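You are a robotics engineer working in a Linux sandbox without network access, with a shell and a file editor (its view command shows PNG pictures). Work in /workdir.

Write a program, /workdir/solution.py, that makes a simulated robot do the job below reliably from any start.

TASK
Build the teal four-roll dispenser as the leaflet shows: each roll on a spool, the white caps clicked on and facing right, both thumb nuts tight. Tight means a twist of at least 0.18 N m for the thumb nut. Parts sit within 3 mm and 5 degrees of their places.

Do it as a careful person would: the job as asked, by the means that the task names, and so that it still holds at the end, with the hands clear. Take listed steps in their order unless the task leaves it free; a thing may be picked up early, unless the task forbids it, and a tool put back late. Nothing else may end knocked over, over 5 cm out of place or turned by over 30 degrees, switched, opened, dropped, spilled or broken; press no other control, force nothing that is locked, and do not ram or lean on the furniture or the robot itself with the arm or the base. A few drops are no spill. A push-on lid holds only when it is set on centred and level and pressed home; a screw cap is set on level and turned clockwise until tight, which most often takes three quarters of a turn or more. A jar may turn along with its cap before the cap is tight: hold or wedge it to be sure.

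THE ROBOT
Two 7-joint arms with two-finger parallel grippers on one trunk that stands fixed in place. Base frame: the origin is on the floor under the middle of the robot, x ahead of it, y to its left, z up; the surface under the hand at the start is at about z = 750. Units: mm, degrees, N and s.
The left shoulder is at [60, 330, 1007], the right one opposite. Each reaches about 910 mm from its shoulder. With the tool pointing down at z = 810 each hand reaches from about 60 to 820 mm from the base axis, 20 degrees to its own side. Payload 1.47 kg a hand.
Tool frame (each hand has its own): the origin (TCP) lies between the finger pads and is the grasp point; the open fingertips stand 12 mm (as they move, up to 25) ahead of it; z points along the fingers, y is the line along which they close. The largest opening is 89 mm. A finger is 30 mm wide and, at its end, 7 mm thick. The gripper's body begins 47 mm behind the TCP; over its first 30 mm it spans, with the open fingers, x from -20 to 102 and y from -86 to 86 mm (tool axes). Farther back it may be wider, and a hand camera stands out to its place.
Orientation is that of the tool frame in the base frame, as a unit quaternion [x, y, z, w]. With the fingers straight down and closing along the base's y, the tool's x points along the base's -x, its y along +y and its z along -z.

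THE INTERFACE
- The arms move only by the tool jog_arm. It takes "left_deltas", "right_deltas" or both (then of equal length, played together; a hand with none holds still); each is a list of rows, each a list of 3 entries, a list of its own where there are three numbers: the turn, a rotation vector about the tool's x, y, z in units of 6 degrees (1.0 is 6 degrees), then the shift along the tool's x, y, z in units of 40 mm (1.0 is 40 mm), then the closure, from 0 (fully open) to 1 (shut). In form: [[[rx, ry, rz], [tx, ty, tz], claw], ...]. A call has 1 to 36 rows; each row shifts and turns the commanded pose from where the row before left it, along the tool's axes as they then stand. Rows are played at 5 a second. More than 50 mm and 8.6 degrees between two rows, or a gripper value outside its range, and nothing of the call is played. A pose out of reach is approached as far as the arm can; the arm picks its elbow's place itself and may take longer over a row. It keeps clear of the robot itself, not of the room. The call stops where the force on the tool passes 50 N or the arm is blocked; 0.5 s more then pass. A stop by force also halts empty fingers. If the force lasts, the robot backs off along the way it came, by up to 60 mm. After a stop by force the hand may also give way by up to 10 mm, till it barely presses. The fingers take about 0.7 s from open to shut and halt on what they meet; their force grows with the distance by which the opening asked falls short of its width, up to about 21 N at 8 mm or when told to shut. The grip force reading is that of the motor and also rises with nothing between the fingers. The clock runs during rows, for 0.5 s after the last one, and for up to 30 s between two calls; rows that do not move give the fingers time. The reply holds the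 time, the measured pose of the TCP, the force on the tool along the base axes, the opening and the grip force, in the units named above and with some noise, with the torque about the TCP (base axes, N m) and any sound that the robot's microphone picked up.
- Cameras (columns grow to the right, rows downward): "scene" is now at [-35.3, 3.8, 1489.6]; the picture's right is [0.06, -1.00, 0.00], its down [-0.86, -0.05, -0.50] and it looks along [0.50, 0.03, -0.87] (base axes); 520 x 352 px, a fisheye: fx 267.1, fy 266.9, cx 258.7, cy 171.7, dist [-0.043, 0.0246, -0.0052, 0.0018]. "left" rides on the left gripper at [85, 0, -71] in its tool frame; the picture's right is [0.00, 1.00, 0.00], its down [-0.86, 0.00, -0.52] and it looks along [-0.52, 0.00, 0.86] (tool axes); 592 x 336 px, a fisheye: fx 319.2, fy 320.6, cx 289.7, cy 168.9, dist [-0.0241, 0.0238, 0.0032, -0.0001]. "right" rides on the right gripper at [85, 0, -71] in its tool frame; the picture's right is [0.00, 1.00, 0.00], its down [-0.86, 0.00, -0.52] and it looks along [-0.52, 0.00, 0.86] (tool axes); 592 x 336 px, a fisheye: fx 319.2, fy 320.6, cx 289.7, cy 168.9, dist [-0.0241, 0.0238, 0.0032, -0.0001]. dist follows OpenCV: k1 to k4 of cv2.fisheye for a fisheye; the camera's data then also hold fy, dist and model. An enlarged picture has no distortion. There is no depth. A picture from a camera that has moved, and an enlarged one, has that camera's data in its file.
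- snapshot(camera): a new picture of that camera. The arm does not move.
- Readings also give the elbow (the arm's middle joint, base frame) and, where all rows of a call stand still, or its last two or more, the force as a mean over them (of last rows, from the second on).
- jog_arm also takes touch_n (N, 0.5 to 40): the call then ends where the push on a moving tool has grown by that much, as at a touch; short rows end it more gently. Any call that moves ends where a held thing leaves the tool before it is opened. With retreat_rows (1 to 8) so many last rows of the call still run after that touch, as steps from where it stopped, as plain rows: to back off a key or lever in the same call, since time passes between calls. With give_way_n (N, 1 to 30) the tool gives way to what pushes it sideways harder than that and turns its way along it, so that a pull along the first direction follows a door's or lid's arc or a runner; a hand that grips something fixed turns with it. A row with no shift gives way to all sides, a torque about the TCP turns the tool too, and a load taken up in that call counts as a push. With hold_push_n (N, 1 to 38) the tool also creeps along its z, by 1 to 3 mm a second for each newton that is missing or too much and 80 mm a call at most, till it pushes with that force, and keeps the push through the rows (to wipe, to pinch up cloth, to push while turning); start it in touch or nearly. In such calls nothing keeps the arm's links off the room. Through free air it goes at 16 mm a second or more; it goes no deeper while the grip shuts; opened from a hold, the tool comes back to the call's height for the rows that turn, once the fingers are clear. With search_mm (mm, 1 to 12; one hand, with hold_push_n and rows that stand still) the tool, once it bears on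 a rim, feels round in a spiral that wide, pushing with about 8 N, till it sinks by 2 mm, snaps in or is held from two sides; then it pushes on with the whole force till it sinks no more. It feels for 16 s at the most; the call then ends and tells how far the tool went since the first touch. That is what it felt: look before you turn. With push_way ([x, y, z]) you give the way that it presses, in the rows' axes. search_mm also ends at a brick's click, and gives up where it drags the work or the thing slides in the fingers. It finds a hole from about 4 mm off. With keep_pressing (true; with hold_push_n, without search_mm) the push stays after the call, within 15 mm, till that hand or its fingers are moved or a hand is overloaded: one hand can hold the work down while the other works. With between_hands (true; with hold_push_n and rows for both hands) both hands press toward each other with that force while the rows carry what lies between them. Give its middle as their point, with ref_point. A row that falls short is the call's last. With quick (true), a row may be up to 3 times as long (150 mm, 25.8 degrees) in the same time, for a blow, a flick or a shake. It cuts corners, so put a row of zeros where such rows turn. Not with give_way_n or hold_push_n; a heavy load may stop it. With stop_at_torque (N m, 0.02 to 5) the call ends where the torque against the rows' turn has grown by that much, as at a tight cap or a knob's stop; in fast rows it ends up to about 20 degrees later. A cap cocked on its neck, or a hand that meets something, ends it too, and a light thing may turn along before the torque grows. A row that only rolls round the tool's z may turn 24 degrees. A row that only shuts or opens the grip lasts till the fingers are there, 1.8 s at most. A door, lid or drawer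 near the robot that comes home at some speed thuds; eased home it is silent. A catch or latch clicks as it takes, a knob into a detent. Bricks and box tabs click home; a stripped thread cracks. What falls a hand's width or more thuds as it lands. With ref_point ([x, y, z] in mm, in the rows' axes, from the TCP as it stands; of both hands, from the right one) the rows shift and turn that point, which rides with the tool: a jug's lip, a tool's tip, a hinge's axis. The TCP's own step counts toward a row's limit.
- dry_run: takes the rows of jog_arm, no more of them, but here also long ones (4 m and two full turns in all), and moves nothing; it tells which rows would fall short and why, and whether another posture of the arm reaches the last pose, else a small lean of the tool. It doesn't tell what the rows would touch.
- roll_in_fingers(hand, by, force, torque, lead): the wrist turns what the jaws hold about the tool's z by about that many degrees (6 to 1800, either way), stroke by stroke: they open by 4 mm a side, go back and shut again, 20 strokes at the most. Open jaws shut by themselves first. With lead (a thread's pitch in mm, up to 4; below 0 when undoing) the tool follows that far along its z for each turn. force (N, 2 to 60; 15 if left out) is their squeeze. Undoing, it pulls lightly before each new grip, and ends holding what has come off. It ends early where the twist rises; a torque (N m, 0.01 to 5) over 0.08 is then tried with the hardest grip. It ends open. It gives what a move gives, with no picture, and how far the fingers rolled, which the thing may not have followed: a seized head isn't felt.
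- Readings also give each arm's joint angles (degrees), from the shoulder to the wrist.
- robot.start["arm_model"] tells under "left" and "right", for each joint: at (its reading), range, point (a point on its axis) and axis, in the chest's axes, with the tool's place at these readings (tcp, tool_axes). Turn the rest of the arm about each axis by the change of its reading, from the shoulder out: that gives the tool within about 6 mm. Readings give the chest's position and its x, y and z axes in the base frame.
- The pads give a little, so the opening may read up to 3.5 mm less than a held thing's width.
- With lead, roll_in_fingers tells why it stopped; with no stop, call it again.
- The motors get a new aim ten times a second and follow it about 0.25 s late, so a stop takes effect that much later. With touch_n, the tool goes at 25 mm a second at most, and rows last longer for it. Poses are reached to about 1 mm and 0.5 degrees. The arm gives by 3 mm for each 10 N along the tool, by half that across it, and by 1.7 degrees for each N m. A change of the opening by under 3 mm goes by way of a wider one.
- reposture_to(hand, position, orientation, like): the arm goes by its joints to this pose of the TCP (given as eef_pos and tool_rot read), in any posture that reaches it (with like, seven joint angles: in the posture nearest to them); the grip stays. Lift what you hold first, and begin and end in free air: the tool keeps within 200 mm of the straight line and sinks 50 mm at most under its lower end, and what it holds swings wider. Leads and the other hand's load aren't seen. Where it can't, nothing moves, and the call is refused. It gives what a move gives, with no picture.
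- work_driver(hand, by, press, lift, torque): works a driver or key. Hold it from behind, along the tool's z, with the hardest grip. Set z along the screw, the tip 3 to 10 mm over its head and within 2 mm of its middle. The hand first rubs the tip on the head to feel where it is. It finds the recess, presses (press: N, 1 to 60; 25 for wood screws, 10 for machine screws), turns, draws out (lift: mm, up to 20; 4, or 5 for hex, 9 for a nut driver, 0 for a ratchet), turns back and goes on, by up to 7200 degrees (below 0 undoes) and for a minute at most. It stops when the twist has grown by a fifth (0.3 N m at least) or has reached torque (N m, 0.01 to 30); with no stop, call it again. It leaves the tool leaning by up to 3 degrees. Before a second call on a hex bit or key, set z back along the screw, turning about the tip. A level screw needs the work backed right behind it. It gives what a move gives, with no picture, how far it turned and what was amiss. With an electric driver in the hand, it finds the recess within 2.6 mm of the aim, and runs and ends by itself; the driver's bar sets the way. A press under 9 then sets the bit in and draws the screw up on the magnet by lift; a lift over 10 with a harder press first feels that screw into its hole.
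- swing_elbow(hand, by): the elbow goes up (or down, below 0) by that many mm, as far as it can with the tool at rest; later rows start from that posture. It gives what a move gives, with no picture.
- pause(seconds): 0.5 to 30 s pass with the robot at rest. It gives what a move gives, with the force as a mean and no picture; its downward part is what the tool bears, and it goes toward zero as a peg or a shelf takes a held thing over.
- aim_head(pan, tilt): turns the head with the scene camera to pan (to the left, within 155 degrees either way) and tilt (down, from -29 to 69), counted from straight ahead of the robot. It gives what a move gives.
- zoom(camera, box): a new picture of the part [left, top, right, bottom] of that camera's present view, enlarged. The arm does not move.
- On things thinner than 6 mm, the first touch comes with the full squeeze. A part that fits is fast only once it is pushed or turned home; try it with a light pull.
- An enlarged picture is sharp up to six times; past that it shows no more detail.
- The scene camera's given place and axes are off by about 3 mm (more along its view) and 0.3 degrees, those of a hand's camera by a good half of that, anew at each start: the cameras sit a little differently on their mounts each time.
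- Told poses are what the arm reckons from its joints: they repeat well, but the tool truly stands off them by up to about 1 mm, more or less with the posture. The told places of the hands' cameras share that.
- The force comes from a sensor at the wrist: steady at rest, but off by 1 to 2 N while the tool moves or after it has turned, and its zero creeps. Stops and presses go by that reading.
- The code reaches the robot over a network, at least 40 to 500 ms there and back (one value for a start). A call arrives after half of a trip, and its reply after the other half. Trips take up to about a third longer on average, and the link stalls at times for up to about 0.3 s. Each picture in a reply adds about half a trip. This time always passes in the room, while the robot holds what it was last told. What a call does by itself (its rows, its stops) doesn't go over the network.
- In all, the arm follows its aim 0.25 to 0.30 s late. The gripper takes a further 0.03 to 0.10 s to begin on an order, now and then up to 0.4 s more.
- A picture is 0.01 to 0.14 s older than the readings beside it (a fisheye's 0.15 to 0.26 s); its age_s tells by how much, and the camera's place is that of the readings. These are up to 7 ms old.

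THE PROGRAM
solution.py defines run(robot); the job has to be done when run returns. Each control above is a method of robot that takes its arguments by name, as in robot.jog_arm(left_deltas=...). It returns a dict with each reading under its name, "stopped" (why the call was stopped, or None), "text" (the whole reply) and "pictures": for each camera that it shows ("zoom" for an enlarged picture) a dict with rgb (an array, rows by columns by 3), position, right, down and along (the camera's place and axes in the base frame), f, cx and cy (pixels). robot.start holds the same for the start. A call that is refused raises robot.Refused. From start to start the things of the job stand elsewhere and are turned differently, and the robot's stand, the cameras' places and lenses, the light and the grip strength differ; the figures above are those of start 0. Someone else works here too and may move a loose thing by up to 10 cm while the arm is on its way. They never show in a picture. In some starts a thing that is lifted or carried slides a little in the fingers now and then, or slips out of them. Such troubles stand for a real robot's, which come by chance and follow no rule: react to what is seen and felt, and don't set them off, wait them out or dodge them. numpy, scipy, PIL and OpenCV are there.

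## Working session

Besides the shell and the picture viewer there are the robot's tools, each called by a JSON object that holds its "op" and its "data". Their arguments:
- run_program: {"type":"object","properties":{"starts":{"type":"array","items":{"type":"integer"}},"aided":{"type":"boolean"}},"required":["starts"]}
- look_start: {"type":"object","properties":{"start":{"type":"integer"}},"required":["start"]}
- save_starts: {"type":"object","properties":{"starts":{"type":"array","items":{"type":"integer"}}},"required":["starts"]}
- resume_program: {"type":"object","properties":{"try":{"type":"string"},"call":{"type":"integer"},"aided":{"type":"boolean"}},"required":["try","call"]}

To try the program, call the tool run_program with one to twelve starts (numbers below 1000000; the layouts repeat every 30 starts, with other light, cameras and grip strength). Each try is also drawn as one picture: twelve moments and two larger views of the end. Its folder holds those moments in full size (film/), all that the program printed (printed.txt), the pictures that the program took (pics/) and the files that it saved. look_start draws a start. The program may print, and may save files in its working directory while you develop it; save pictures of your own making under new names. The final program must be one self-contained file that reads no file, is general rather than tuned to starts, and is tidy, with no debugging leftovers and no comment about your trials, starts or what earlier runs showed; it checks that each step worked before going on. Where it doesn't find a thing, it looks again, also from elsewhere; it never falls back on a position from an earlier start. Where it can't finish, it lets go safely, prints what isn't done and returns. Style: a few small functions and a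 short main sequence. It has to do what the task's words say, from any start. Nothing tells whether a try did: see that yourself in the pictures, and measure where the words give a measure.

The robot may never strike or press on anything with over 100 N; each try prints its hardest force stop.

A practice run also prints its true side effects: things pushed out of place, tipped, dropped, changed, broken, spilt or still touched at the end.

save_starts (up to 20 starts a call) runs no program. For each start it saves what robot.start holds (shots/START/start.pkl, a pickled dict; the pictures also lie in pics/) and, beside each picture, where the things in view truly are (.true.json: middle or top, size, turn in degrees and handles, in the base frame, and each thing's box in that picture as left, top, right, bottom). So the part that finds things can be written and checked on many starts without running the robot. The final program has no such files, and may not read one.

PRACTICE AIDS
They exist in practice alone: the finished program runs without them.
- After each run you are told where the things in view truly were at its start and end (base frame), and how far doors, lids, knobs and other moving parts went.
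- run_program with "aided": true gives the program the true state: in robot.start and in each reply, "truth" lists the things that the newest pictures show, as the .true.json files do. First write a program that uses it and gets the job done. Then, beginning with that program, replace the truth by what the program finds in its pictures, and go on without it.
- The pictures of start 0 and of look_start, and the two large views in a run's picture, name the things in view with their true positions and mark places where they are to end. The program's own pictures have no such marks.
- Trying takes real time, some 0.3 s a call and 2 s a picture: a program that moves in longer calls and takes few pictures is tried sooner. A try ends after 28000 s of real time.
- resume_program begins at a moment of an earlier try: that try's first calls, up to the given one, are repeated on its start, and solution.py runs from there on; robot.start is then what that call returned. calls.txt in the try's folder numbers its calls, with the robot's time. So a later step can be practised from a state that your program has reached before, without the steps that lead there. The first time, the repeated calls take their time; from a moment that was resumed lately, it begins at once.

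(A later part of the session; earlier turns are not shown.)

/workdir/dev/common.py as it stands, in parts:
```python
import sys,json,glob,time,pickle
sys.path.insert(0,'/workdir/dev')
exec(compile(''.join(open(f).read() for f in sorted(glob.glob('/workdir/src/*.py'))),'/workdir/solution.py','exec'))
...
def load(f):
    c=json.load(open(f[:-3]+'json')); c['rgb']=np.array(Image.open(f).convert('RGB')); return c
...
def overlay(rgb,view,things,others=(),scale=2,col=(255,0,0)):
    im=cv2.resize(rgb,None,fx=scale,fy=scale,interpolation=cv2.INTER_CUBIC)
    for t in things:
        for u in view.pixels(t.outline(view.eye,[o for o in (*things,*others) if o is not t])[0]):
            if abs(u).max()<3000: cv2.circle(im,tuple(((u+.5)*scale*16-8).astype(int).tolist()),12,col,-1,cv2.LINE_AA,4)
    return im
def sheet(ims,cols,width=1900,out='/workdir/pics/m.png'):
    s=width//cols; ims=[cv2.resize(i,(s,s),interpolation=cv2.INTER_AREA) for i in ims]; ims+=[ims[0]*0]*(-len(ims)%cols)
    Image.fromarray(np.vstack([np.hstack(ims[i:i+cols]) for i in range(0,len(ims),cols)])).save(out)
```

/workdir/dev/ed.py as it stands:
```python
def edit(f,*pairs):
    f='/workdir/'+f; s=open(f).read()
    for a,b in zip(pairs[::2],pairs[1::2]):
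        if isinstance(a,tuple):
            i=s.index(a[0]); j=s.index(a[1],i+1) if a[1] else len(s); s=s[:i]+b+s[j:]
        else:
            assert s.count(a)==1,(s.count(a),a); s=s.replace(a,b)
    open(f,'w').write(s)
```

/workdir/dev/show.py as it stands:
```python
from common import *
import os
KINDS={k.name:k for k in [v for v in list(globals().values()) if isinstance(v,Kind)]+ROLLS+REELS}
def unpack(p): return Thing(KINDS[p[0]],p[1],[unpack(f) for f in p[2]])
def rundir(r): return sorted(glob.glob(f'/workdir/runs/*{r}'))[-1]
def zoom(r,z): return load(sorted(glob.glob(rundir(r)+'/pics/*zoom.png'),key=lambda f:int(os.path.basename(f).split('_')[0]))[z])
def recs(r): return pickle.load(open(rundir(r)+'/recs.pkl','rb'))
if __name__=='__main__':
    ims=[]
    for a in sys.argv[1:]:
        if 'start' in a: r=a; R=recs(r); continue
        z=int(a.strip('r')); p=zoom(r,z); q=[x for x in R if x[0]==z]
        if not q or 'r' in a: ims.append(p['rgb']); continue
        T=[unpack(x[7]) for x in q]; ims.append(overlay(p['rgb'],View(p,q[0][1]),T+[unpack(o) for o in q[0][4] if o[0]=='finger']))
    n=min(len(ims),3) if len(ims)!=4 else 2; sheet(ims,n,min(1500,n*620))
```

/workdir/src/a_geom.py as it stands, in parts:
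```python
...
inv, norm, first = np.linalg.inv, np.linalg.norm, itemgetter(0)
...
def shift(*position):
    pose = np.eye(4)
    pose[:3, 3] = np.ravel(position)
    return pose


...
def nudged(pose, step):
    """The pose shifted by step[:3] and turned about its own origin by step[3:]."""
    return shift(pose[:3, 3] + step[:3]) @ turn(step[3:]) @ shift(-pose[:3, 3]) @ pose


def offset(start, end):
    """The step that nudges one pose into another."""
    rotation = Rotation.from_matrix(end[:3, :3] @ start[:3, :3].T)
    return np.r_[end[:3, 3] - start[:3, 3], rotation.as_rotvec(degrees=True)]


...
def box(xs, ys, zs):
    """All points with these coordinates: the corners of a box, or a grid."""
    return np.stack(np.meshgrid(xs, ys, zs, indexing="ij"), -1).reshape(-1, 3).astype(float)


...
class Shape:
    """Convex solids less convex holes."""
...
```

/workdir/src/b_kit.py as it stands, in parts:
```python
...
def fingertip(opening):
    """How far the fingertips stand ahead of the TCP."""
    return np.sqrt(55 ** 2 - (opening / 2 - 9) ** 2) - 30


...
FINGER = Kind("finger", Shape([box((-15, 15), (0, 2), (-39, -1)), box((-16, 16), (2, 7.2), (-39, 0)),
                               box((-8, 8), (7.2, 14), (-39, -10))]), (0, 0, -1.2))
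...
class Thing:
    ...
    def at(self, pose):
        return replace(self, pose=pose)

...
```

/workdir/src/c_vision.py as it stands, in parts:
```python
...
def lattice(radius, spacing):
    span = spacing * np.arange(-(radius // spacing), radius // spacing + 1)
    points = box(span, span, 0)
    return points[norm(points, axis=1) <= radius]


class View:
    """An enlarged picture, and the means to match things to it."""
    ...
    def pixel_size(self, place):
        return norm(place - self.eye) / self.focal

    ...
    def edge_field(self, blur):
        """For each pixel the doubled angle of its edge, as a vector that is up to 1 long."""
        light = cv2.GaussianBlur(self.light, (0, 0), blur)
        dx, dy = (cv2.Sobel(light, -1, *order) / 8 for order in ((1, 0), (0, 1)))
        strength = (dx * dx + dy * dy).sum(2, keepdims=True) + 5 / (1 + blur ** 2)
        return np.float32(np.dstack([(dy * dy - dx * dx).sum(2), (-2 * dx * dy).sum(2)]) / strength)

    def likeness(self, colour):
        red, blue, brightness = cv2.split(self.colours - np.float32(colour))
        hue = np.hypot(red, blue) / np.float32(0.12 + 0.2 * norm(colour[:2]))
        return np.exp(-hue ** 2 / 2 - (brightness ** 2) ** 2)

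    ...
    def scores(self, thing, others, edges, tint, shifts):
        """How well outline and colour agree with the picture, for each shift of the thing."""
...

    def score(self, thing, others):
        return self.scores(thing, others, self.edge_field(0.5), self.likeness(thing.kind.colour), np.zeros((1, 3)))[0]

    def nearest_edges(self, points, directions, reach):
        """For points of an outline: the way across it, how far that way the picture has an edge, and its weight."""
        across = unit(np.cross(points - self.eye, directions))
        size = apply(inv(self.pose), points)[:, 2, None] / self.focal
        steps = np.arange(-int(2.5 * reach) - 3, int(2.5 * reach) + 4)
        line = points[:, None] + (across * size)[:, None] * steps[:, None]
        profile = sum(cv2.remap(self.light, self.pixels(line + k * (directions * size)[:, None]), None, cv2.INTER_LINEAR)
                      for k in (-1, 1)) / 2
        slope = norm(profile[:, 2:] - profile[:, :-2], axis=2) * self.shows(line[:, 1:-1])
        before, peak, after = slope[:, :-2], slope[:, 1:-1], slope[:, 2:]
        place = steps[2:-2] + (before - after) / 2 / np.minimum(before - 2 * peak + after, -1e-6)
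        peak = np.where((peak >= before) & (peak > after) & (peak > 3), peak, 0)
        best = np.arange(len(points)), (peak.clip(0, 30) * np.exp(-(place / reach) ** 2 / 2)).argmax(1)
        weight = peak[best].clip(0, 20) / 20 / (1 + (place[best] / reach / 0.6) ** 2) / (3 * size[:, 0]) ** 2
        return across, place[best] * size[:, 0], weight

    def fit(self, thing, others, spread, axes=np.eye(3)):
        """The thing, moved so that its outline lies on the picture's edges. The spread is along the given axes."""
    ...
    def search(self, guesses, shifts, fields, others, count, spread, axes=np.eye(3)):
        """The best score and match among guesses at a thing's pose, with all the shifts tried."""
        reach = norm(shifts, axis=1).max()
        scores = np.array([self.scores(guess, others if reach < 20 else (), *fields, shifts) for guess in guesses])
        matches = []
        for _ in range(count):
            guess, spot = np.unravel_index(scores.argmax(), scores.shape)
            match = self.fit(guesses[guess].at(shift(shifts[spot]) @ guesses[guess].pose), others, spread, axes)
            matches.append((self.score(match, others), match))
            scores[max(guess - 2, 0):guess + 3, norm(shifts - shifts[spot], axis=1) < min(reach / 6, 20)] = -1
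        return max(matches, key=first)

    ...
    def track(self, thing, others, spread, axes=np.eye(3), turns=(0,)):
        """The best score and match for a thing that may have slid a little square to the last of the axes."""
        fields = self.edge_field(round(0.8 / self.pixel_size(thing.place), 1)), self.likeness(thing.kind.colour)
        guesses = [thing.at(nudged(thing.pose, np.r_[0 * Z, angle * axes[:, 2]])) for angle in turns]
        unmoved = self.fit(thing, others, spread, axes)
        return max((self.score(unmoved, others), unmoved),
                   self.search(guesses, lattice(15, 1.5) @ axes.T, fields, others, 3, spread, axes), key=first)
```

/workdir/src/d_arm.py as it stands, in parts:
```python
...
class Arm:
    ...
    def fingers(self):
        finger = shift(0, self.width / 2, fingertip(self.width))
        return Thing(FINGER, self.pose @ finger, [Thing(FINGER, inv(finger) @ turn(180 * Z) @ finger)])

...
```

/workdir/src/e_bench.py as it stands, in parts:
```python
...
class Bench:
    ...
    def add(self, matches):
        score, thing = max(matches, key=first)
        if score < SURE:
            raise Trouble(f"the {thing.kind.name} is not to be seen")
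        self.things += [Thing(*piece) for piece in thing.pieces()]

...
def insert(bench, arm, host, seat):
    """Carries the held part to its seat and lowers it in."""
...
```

{"op": "run_program", "data": {"starts": [0], "aided": true}}

```text
start 0: the program ran to its end; ended at 426 s after 182 calls; force stops 0; side effects: none; picture: runs/023_start0/film.png
truly, at the start (base frame, mm): reel support middle [762.0, -122.0, 785.0], turned 180.0 degrees; reel support middle [720.0, -122.0, 785.0], turned 180.0 degrees; reel support middle [678.0, -122.0, 785.0], turned 180.0 degrees; tape spool middle [640.0, 133.0, 771.0], turned 180.0 degrees; orange tape roll middle [708.0, -33.0, 759.0], turned 180.0 degrees; tape spool middle [570.0, 133.0, 771.0], turned -180.0 degrees; green tape roll middle [298.0, 154.0, 759.0], turned -84.0 degrees; tape spool middle [497.0, 165.0, 765.0], turned 69.0 degrees; cream tape roll middle [817.0, 111.0, 759.0], turned -124.0 degrees; tape spool middle [430.0, 133.0, 771.0], turned -180.0 degrees; blue tape roll middle [794.0, -39.0, 759.0], turned -103.0 degrees; tear plate middle [533.0, 59.0, 764.0], turned 172.0 degrees; spool cap middle [323.0, 43.0, 765.0], turned -180.0 degrees; spool cap middle [323.0, -27.0, 765.0], turned 180.0 degrees; spool cap middle [323.0, -97.0, 765.0], turned 180.0 degrees; spool cap middle [299.0, -162.0, 761.0], turned -174.0 degrees
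truly, at the end (base frame, mm): reel support middle [493.0, -108.0, 787.0], turned -180.0 degrees; reel support middle [578.0, -107.0, 787.0], turned -180.0 degrees; reel support middle [535.0, -108.0, 787.0], turned -180.0 degrees; tape spool middle [640.0, 133.0, 771.0], turned 180.0 degrees; orange tape roll middle [708.0, -33.0, 759.0], turned 180.0 degrees; tape spool middle [570.0, 133.0, 771.0], turned -180.0 degrees; green tape roll middle [298.0, 154.0, 759.0], turned -84.0 degrees; tape spool middle [497.0, 165.0, 765.0], turned 69.0 degrees; cream tape roll middle [817.0, 111.0, 759.0], turned -124.0 degrees; tape spool middle [430.0, 133.0, 771.0], turned -180.0 degrees; blue tape roll middle [794.0, -39.0, 759.0], turned -103.0 degrees; tear plate middle [536.0, -8.0, 807.0], turned -180.0 degrees; spool cap middle [323.0, 43.0, 765.0], turned -180.0 degrees; spool cap middle [323.0, -27.0, 765.0], turned 180.0 degrees; spool cap middle [323.0, -97.0, 765.0], turned 180.0 degrees; spool cap middle [299.0, -162.0, 761.0], turned -174.0 degrees
thumb nut 0.75 [605.1  -8.3 852.7] t0.2 moved [ 0.  -0.4 -0.7] 
c147 z26   see base 0.40 [ 535.4 -107.2  749.7] t0.2 moved [-0.1  1.4 -0.1] 
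c147 z26   target [606.3  -6.9 839.6]
c149 z26    jog_ touch_n=4 [605.7  -7.3 846.2] F [-0.8 -0.1  0.2] w 24.1 row 7: the force on the tool changed by as much as was asked
c151 z26    roll by=1200 torque=0.22 [604.3  -7.5 843.9] F [-2.1 -0.3 -0.5] w 37.4 fingers rolled: 950.0 strokes: 6
c152 z26    roll by=1200 torque=0.22 [604.7  -7.8 841.4] F [-2.5 -0.2 -0.5] w 37.4 fingers rolled: 910.0 strokes: 6
c153 z26    roll by=1200 torque=0.22 [605.8  -6.9 840.9] F [ 0.7 -0.1  0.4] w 37.4 fingers rolled: 323.0 strokes: 4 stopped: the twist at the wrist rose to the torque asked for
c155 z27   see base 0.31 [ 536.6 -107.1  749.6] t0.2 moved [ 1.2  0.1 -0.1] 
c155 z27   see thumb nut 0.79 [605.8  -8.1 818.6] t0.2 moved [-0.4 -0.7  0.4] 
thumb nut: it does not sit right
c161 z28   plan 13.2 left thumb nut [605.8  -8.2 838.5] z [ 0.  0. -1.] cam [-0.2 -1.  -0. ]
c167 z29   see thumb nut 0.33/0.00 [605.1  -7.8 819.8] t0.3 moved [-0.7  0.4  1.3] 
c167 z29   plan 12.0 left thumb nut [605.2  -7.8 839.7] z [-0. -0. -1.] cam [-0.3 -1.   0. ]
c169 z29    jog_ touch_n=8 [605.5  -7.7 840.3] F [-0.1  0.2 -0.1] w 36.4
c171 z29    jog_ [607.8  -8.6 871.5] F [-0.1 -0.4 -0.8] w 0.0 row 2: the held thing left the tool
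c174 z30   see thumb nut 0.37 [602.8  -8.6 834.4] t14.6 moved [ -2.6  -2.5 -18.9] 
c174 z30   see base 0.57 [ 539.6 -108.2  749.6] t0.2 moved [ 3.  -1.1 -0. ] 
c174 z30   target [616.    3.4 855.2]
c176 z31   see thumb nut 0.75 [605.9  -6.5 820. ] t0.2 moved [  0.9  -1.4 -33. ] 
c176 z31   see base 0.41 [ 538.9 -108.   749.5] t0.2 moved [-0.6  0.1 -0.1] 
c176 z31   target [615.8   4.2 888.1]
c178 z32   see thumb nut 0.79 [605.7  -6.8 818.5] t0.5 moved [  0.4  -1.  -33.5] 
c178 z32   see base 0.45 [ 536.6 -107.9  749.5] t0.2 moved [-2.3  0.2  0.1] 
c178 z32   target [614.8   3.3 921.7]
c180 z33   see thumb nut 0.77 [606.4  -6.  817.9] t16.5 moved [  1.7  -0.1 -34.8] 
c180 z33   see base 0.39 [ 537.6 -108.2  749.5] t0.2 moved [ 1.  -0.3 -0.1] 
c180 z33   target [645.3  25.6 947.3]
c182 z34   see thumb nut 0.05 [637.9  -7.4 874.8] t8.9 moved [ 8.5 12.6 24.4] 
thumb nut: the thumb nut is not where it was expected
Traceback (most recent call last):
  File "solution.py", line 1010, in _
    return old(b,step,*a)
  File "solution.py", line 935, in attempt
    raise Trouble("gave up")
<run_path>.Trouble: gave up
c182 z34 END t=426 cpu=55
```

```bash
cd /workdir && grep -v "plan\|touch_n=8" runs/023_start0/printed.txt | head -52 | cut -c1-150;  python dev/show.py 023_start0 26 27 29
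```

```text
c8 z0 cal [ 0.   2.   1.8 -0.  -0.   0. ]
c10 z1 cal [ 0.9 -0.8 -4.4 -0.   0.   0. ]
c23 z6 STEP install support t=36 cpu=28
c31 z8   see support 0.88/0.82 [ 718.5 -121.4  782.6] t0.2 moved [-4.3 -0.9 -1.9] ERR [-1.5  0.6 -2.4] t0
c40 z9   see support 0.83 [ 579.4 -110.7  822.8] t0.4 moved [-0.3 -1.6  1.5] ERR [-0.6 -0.7 -1.2] t0
c40 z9   see base 0.86 [ 533.8 -108.1  749.4] t0.0 moved [-3.2  1.1 -0.1] 
c40 z9   target [ 577.6 -106.3  807.3]
c42 z9    jog_ touch_n=4 [ 578.  -107.1  819.1] F [ 0.  -0.9  0.7] w 14.0 row 8: the force on the tool changed by as much as was asked
c43 z9    jog_ hold_push_n=8 search_mm=3 [ 578.  -107.9  806.6] F [ 0.2 -1.4  1.1] w 14.0 the right tool went since the first touch: [-0.6, -0.4, -12.
c46 z10   see base 0.86 [ 534.6 -108.2  749.8] t0.0 moved [ 0.8 -0.1  0.4] 
c46 z10   see support 0.77 [ 577.4 -108.   785.9] t1.2 moved [ 0.6 -0.1 -0.4] ERR [-0.6  1.  -1.1] t0
c46 z10 STEP install support t=84 cpu=32
c59 z12   see support 0.85/0.66 [ 676.8 -122.   782.7] t0.2 moved [-3.9 -1.  -1.7] ERR [-1.2  0.  -2.3] t0
c68 z13   see support 0.81 [ 534.4 -109.3  822.9] t0.9 moved [-0.2 -1.   1.4] ERR [-0.6 -0.3 -1.1] t0
c68 z13   see base 0.84 [ 534.1 -108.   749.7] t0.1 moved [-0.5  0.3 -0.1] 
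c68 z13   target [ 534.7 -107.6  807.9]
c70 z13    jog_ touch_n=4 [ 535.  -107.3  820.5] F [ 0.  -0.7 -0.1] w 14.0 row 7: the force on the tool changed by as much as was asked
c71 z13    jog_ hold_push_n=8 search_mm=3 [ 535.3 -108.4  807.4] F [-0.3 -0.5  0.3] w 14.0 the right tool went since the first touch: [-0.6, -0.7, -12
c74 z14   see base 0.83 [ 534.5 -108.1  749.9] t0.1 moved [ 0.4 -0.1  0.2] 
c74 z14   see support 0.82 [ 534.8 -107.9  786.1] t1.4 moved [ 0.6  0.1 -0.6] ERR [-0.2  1.1 -0.9] t0
c74 z14 STEP install support t=125 cpu=36
c87 z16   see support 0.76/0.69 [ 760.3 -119.1  784. ] t3.3 moved [-4.5  1.  -0.6] ERR [-1.7  2.9 -1. ] t0
c97 z17   see support 0.72 [ 492.  -112.9  822.1] t5.0 moved [ 0.4 -4.2  0.4] ERR [-1.  -0.9 -0.9] t5
c97 z17   see base 0.80 [ 534.4 -107.9  750.1] t0.2 moved [-0.2  0.1  0.1] 
c97 z17   target [ 492.3 -105.1  810.2]
c99 z18   see support 0.75 [ 492.1 -108.2  822.5] t0.2 moved [ 0.7 -0.7  0.2] ERR [ 0.1 -1.2 -0.5] t0
c99 z18   see base 0.82 [ 534.7 -108.6  750.1] t0.3 moved [ 0.3 -0.7  0. ] 
c99 z18   target [ 492.1 -105.   810.1]
c101 z18    jog_ touch_n=4 [ 492.4 -105.4  821.5] F [ 0.1 -0.2  0.3] w 14.0 row 7: the force on the tool changed by as much as was asked
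c102 z18    jog_ hold_push_n=8 search_mm=3 [ 491.7 -106.4  809.1] F [ 0.3 -0.2  1.4] w 14.0 the right tool went since the first touch: [-1.2, -0.9, -1
c105 z19   see base 0.82 [ 534.6 -108.3  749.7] t0.3 moved [-0.1  0.3 -0.4] 
c105 z19   see support 0.82 [ 491.5 -108.2  786.1] t0.5 moved [-0.4  0.4 -1.1] ERR [-0.5  0.8 -0.9] t0
c105 z19 STEP install tear plate t=171 cpu=41
c116 z21   see tear plate 0.74/0.74 [532.3  57.7 764.8] t1.0 moved [-1.8 -1.2  1.1] ERR [-0.7 -1.3  0.8] t0
c123 z22   see tear plate 0.61 [534.1  -9.2 840.1] t1.5 moved [-1.1 -0.9 -2. ] ERR [ 0.1 -0.2 -0.9] t1
c123 z22   see base 0.71 [ 534.5 -110.2  749.4] t0.3 moved [-0.2 -2.  -0.3] 
c123 z22   target [523.2  -8.6 826.2]
c125 z22    jog_ touch_n=4 [523.5  -8.6 829.3] F [-0.3 -0.2  0. ] w 24.1 row 14: the force on the tool changed by as much as was asked
c128 z23   see base 0.71 [ 535.5 -108.6  749.7] t0.2 moved [1.  1.6 0.3] 
c128 z23   see tear plate 0.70 [536.2  -9.2 806.3] t0.4 moved [ 1.8  1.  -0. ] ERR [ 0.2 -0.2 -0.7] t0
c128 z23 STEP install thumb nut t=202 cpu=45
c139 z25   see thumb nut 0.86/0.86 [384.1   2.  760.6] t0.2 moved [-0.5  0.3  0.8] 
c147 z26   see thumb nut 0.75 [605.1  -8.3 852.7] t0.2 moved [ 0.  -0.4 -0.7] 
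c147 z26   see base 0.40 [ 535.4 -107.2  749.7] t0.2 moved [-0.1  1.4 -0.1] 
c147 z26   target [606.3  -6.9 839.6]
c149 z26    jog_ touch_n=4 [605.7  -7.3 846.2] F [-0.8 -0.1  0.2] w 24.1 row 7: the force on the tool changed by as much as was asked
c151 z26    roll by=1200 torque=0.22 [604.3  -7.5 843.9] F [-2.1 -0.3 -0.5] w 37.4 fingers rolled: 950.0 strokes: 6
c152 z26    roll by=1200 torque=0.22 [604.7  -7.8 841.4] F [-2.5 -0.2 -0.5] w 37.4 fingers rolled: 910.0 strokes: 6
c153 z26    roll by=1200 torque=0.22 [605.8  -6.9 840.9] F [ 0.7 -0.1  0.4] w 37.4 fingers rolled: 323.0 strokes: 4 stopped: the twist at the wrist ro
c155 z27   see base 0.31 [ 536.6 -107.1  749.6] t0.2 moved [ 1.2  0.1 -0.1] 
c155 z27   see thumb nut 0.79 [605.8  -8.1 818.6] t0.2 moved [-0.4 -0.7  0.4] 
thumb nut: it does not sit right
```

View /workdir/pics/m.png

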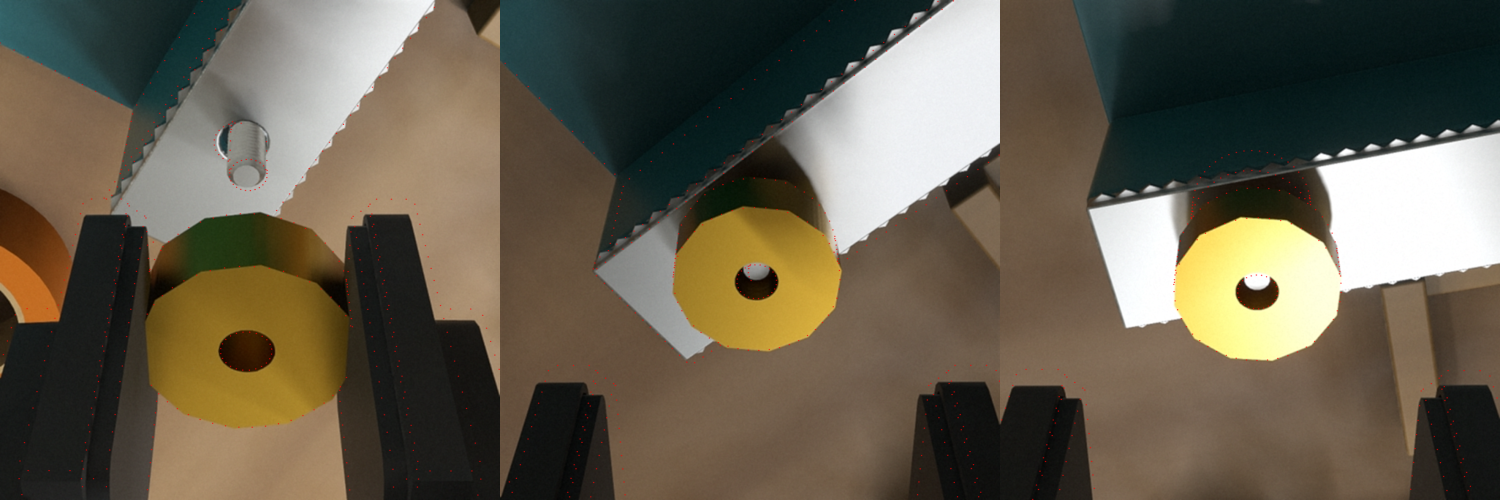

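```bash
cd /workdir && python - <<'EOF'
import sys; sys.path.insert(0,'/workdir/dev')
from ed import edit
edit('src/c_vision.py',('    def score(self','    def nearest_edges'),'''    def score(self, thing, others, tint=None):
        tint = self.likeness(thing.kind.colour) if tint is None else tint
        return self.scores(thing, others, self.edge_field(0.5), tint, np.zeros((1, 3)))[0]

''',"self.score(match, others), match","self.score(match, others, fields[1]), match",
("        fields = self.edge_field(round(0.8",None),
'''        edges = self.edge_field(round(0.8 / self.pixel_size(thing.place), 1))
        tint = self.likeness(thing.kind.colour).clip(0.4)  # glare may hide the colour
        guesses = [thing.at(nudged(thing.pose, np.r_[0 * Z, angle * axes[:, 2]])) for angle in turns]
        unmoved = self.fit(thing, others, spread, axes)
        return max((self.score(unmoved, others, tint), unmoved),
                   self.search(guesses, lattice(15, 1.5) @ axes.T, (edges, tint), others, 3, spread, axes), key=first)


''')
EOF
cat > /tmp/a.py <<'EOF'
import sys; sys.path.insert(0,'/workdir/dev')
from show import *
class R: start=pickle.load(open('/workdir/shots/0/start.pkl','rb'))
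ims=[]
for z,side in ((0,'left'),(1,'right')):
    a=Arm(R,side); p=zoom('023_start0',z); v=View(p,np.eye(4)); a.pose=v.pose@inv(a.mount); a.width=50; f=a.fingers()
    sc,g=v.track(f,(),(3,3,3,.02,.02,.02),v.pose[:3,:3]); print(sc,offset(np.eye(4),inv(v.pose)@f.pose@inv(g.pose)@v.pose)[:3])
    sc,g=v.track(g,(),(3,3,3,.02,.02,.02),v.pose[:3,:3]); print(sc,offset(np.eye(4),inv(v.pose)@f.pose@inv(g.pose)@v.pose)[:3])
    ims.append(overlay(p['rgb'],v,[g]))
r='023_start0'; done=set()
for x in recs(r):
    f=[unpack(o) for o in x[4] if o[0]=='finger']
    if not f or x[0] in done or x[0]>29: continue
    done.add(x[0]); f=f[0]; p=zoom(r,x[0]); v=View(p,np.eye(4)); g=f; w=norm(f.fittings[0].place)
    for i in range(2): sc,g=v.track(g,(),(3,3,3,.02,.02,.02),v.pose[:3,:3])
    tool=f.pose@inv(shift(0,w/2,fingertip(w)))
    print(x[0],'w%.1f'%w,offset(np.eye(4),inv(v.pose)@f.pose@inv(g.pose)@v.pose)[:3],'%.2f'%sc,'mount',(inv(tool)@v.pose)[:3,3])
sheet(ims,2,1200)
EOF
python /tmp/a.py
```

```text
0.40822452 [0.46 1.13 0.99]
0.40872142 [0.46 1.04 1.07]
0.2928195 [ 2.87  0.26 -1.51]
0.44987464 [ 2.2  -0.42 -3.74]
3 w50.0 [-0.64  0.64  1.17] 0.49 mount [ 84.4    0.36 -69.98]
8 w25.9 [ 1.68 -0.96 -3.94] 0.64 mount [ 84.51  -0.15 -69.  ]
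9 w14.0 [ 1.64 -1.95 -7.16] 0.43 mount [ 84.8   -0.02 -70.08]
10 w24.1 [ 1.13 -1.36 -2.6 ] 0.77 mount [ 84.8    0.24 -69.9 ]
12 w25.9 [ 1.71 -1.07 -3.02] 0.74 mount [ 84.41  -0.05 -69.14]
13 w14.0 [ 1.37 -1.97 -7.3 ] 0.42 mount [ 84.5    0.24 -69.96]
14 w24.5 [ 1.12 -1.59 -3.73] 0.80 mount [ 84.7    0.34 -70.18]
16 w25.9 [ 1.5  -0.91 -4.23] 0.73 mount [ 84.42   0.16 -68.87]
17 w14.0 [ 1.51 -1.96 -7.42] 0.49 mount [ 84.72  -0.01 -69.81]
18 w14.0 [ 0.93 -2.58 -7.3 ] 0.50 mount [ 84.24   0.6  -70.23]
19 w24.5 [ 1.21 -1.32 -4.76] 0.60 mount [ 84.47   0.46 -69.76]
21 w36.0 [-1.47  1.01  2.72] 0.44 mount [ 85.54   1.3  -70.85]
22 w24.1 [-1.64  0.   -0.99] 0.49 mount [ 84.88   1.49 -69.42]
23 w34.6 [-0.93  1.15  1.15] 0.47 mount [ 85.57   0.84 -69.68]
25 w36.0 [-0.36 -0.78 -1.8 ] 0.47 mount [ 84.8   -0.81 -70.56]
26 w24.1 [0.28 0.08 0.08] 0.62 mount [ 84.88  -0.44 -69.71]
27 w34.6 [1.2  0.27 3.1 ] 0.72 mount [ 85.42  -1.37 -70.5 ]
29 w36.4 [0.32 0.55 3.15] 0.69 mount [ 85.33  -0.5  -70.04]
```

View /workdir/pics/m.png

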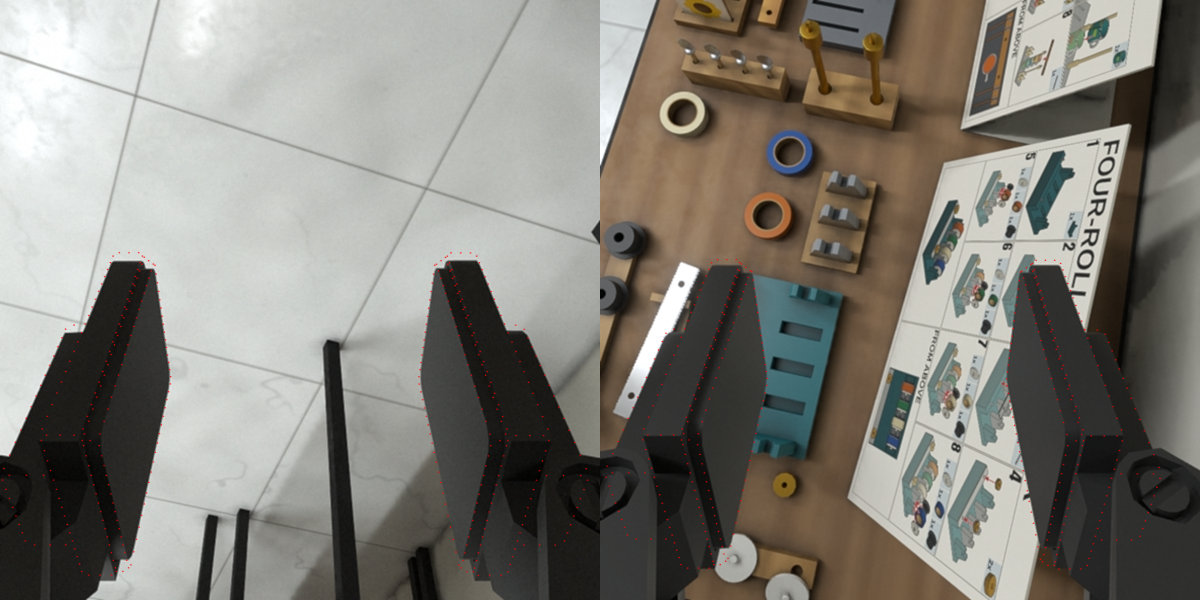

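```bash
cd /workdir && cat > /tmp/a.py <<'EOF'
import sys; sys.path.insert(0,'/workdir/dev')
from show import *
class R: start=pickle.load(open('/workdir/shots/0/start.pkl','rb'))
def blade(half,ys,tip,r,back=-39): 
    return np.vstack([box((-half,half),ys,back)]+[box((r-half-r*np.cos(a),half-r+r*np.cos(a)),ys,tip-r+r*np.sin(a)) for a in np.radians([0,30,60,90])])
FINGER.shape=Shape([blade(15,(0,2),-1,2.5),blade(16,(2,7.2),0,3),blade(8,(7.2,14),-9.5,2)]); FINGER.shape.sharp&=FINGER.shape.edges[:,0,2]>-38
r='023_start0'; J=[(0,'left',50),(1,'right',50)]
for x in recs(r):
    f=[unpack(o) for o in x[4] if o[0]=='finger']
    if f and x[0] in (8,10,12,14,16,19,21,23,25,27,29) and x[0]!=J[-1][0]: J.append((x[0],'left' if x[0]>20 else 'right',norm(f[0].fittings[0].place)))
ims=[]
for z,side,w in J:
    a=Arm(R,side); p=zoom(r,z); v=View(p,np.eye(4)); a.pose=v.pose@inv(a.mount); a.width=w; g=f=a.fingers()
    for i in range(2): sc,g=v.track(g,(),(3,3,3,.02,.02,.02),v.pose[:3,:3])
    print(z,side,'%.1f %.2f'%(w,sc),offset(np.eye(4),inv(v.pose)@f.pose@inv(g.pose)@v.pose)[:3])
    if z in (0,1,21): ims.append(overlay(p['rgb'],v,[g],scale=3)[-1100:,:1100])
sheet(ims,3,1950)
EOF
python /tmp/a.py
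```

```text
0 left 50.0 0.55 [0.46 0.73 1.65]
1 right 50.0 0.47 [ 2.34 -0.28 -3.06]
8 right 25.9 0.77 [ 2.12 -0.37 -3.69]
10 right 24.1 0.75 [ 2.14 -0.33 -3.58]
12 right 25.9 0.75 [ 2.11 -0.28 -2.93]
14 right 24.5 0.77 [ 2.14 -0.44 -4.91]
16 right 25.9 0.75 [ 2.11 -0.39 -3.77]
19 right 24.5 0.76 [ 2.14 -0.48 -4.69]
21 left 36.0 0.57 [0.48 0.67 1.72]
23 left 34.6 0.58 [0.5  0.6  1.04]
25 left 36.0 0.66 [0.45 0.9  2.09]
27 left 34.6 0.71 [0.41 0.78 1.28]
29 left 36.4 0.70 [0.43 0.86 2.14]
```

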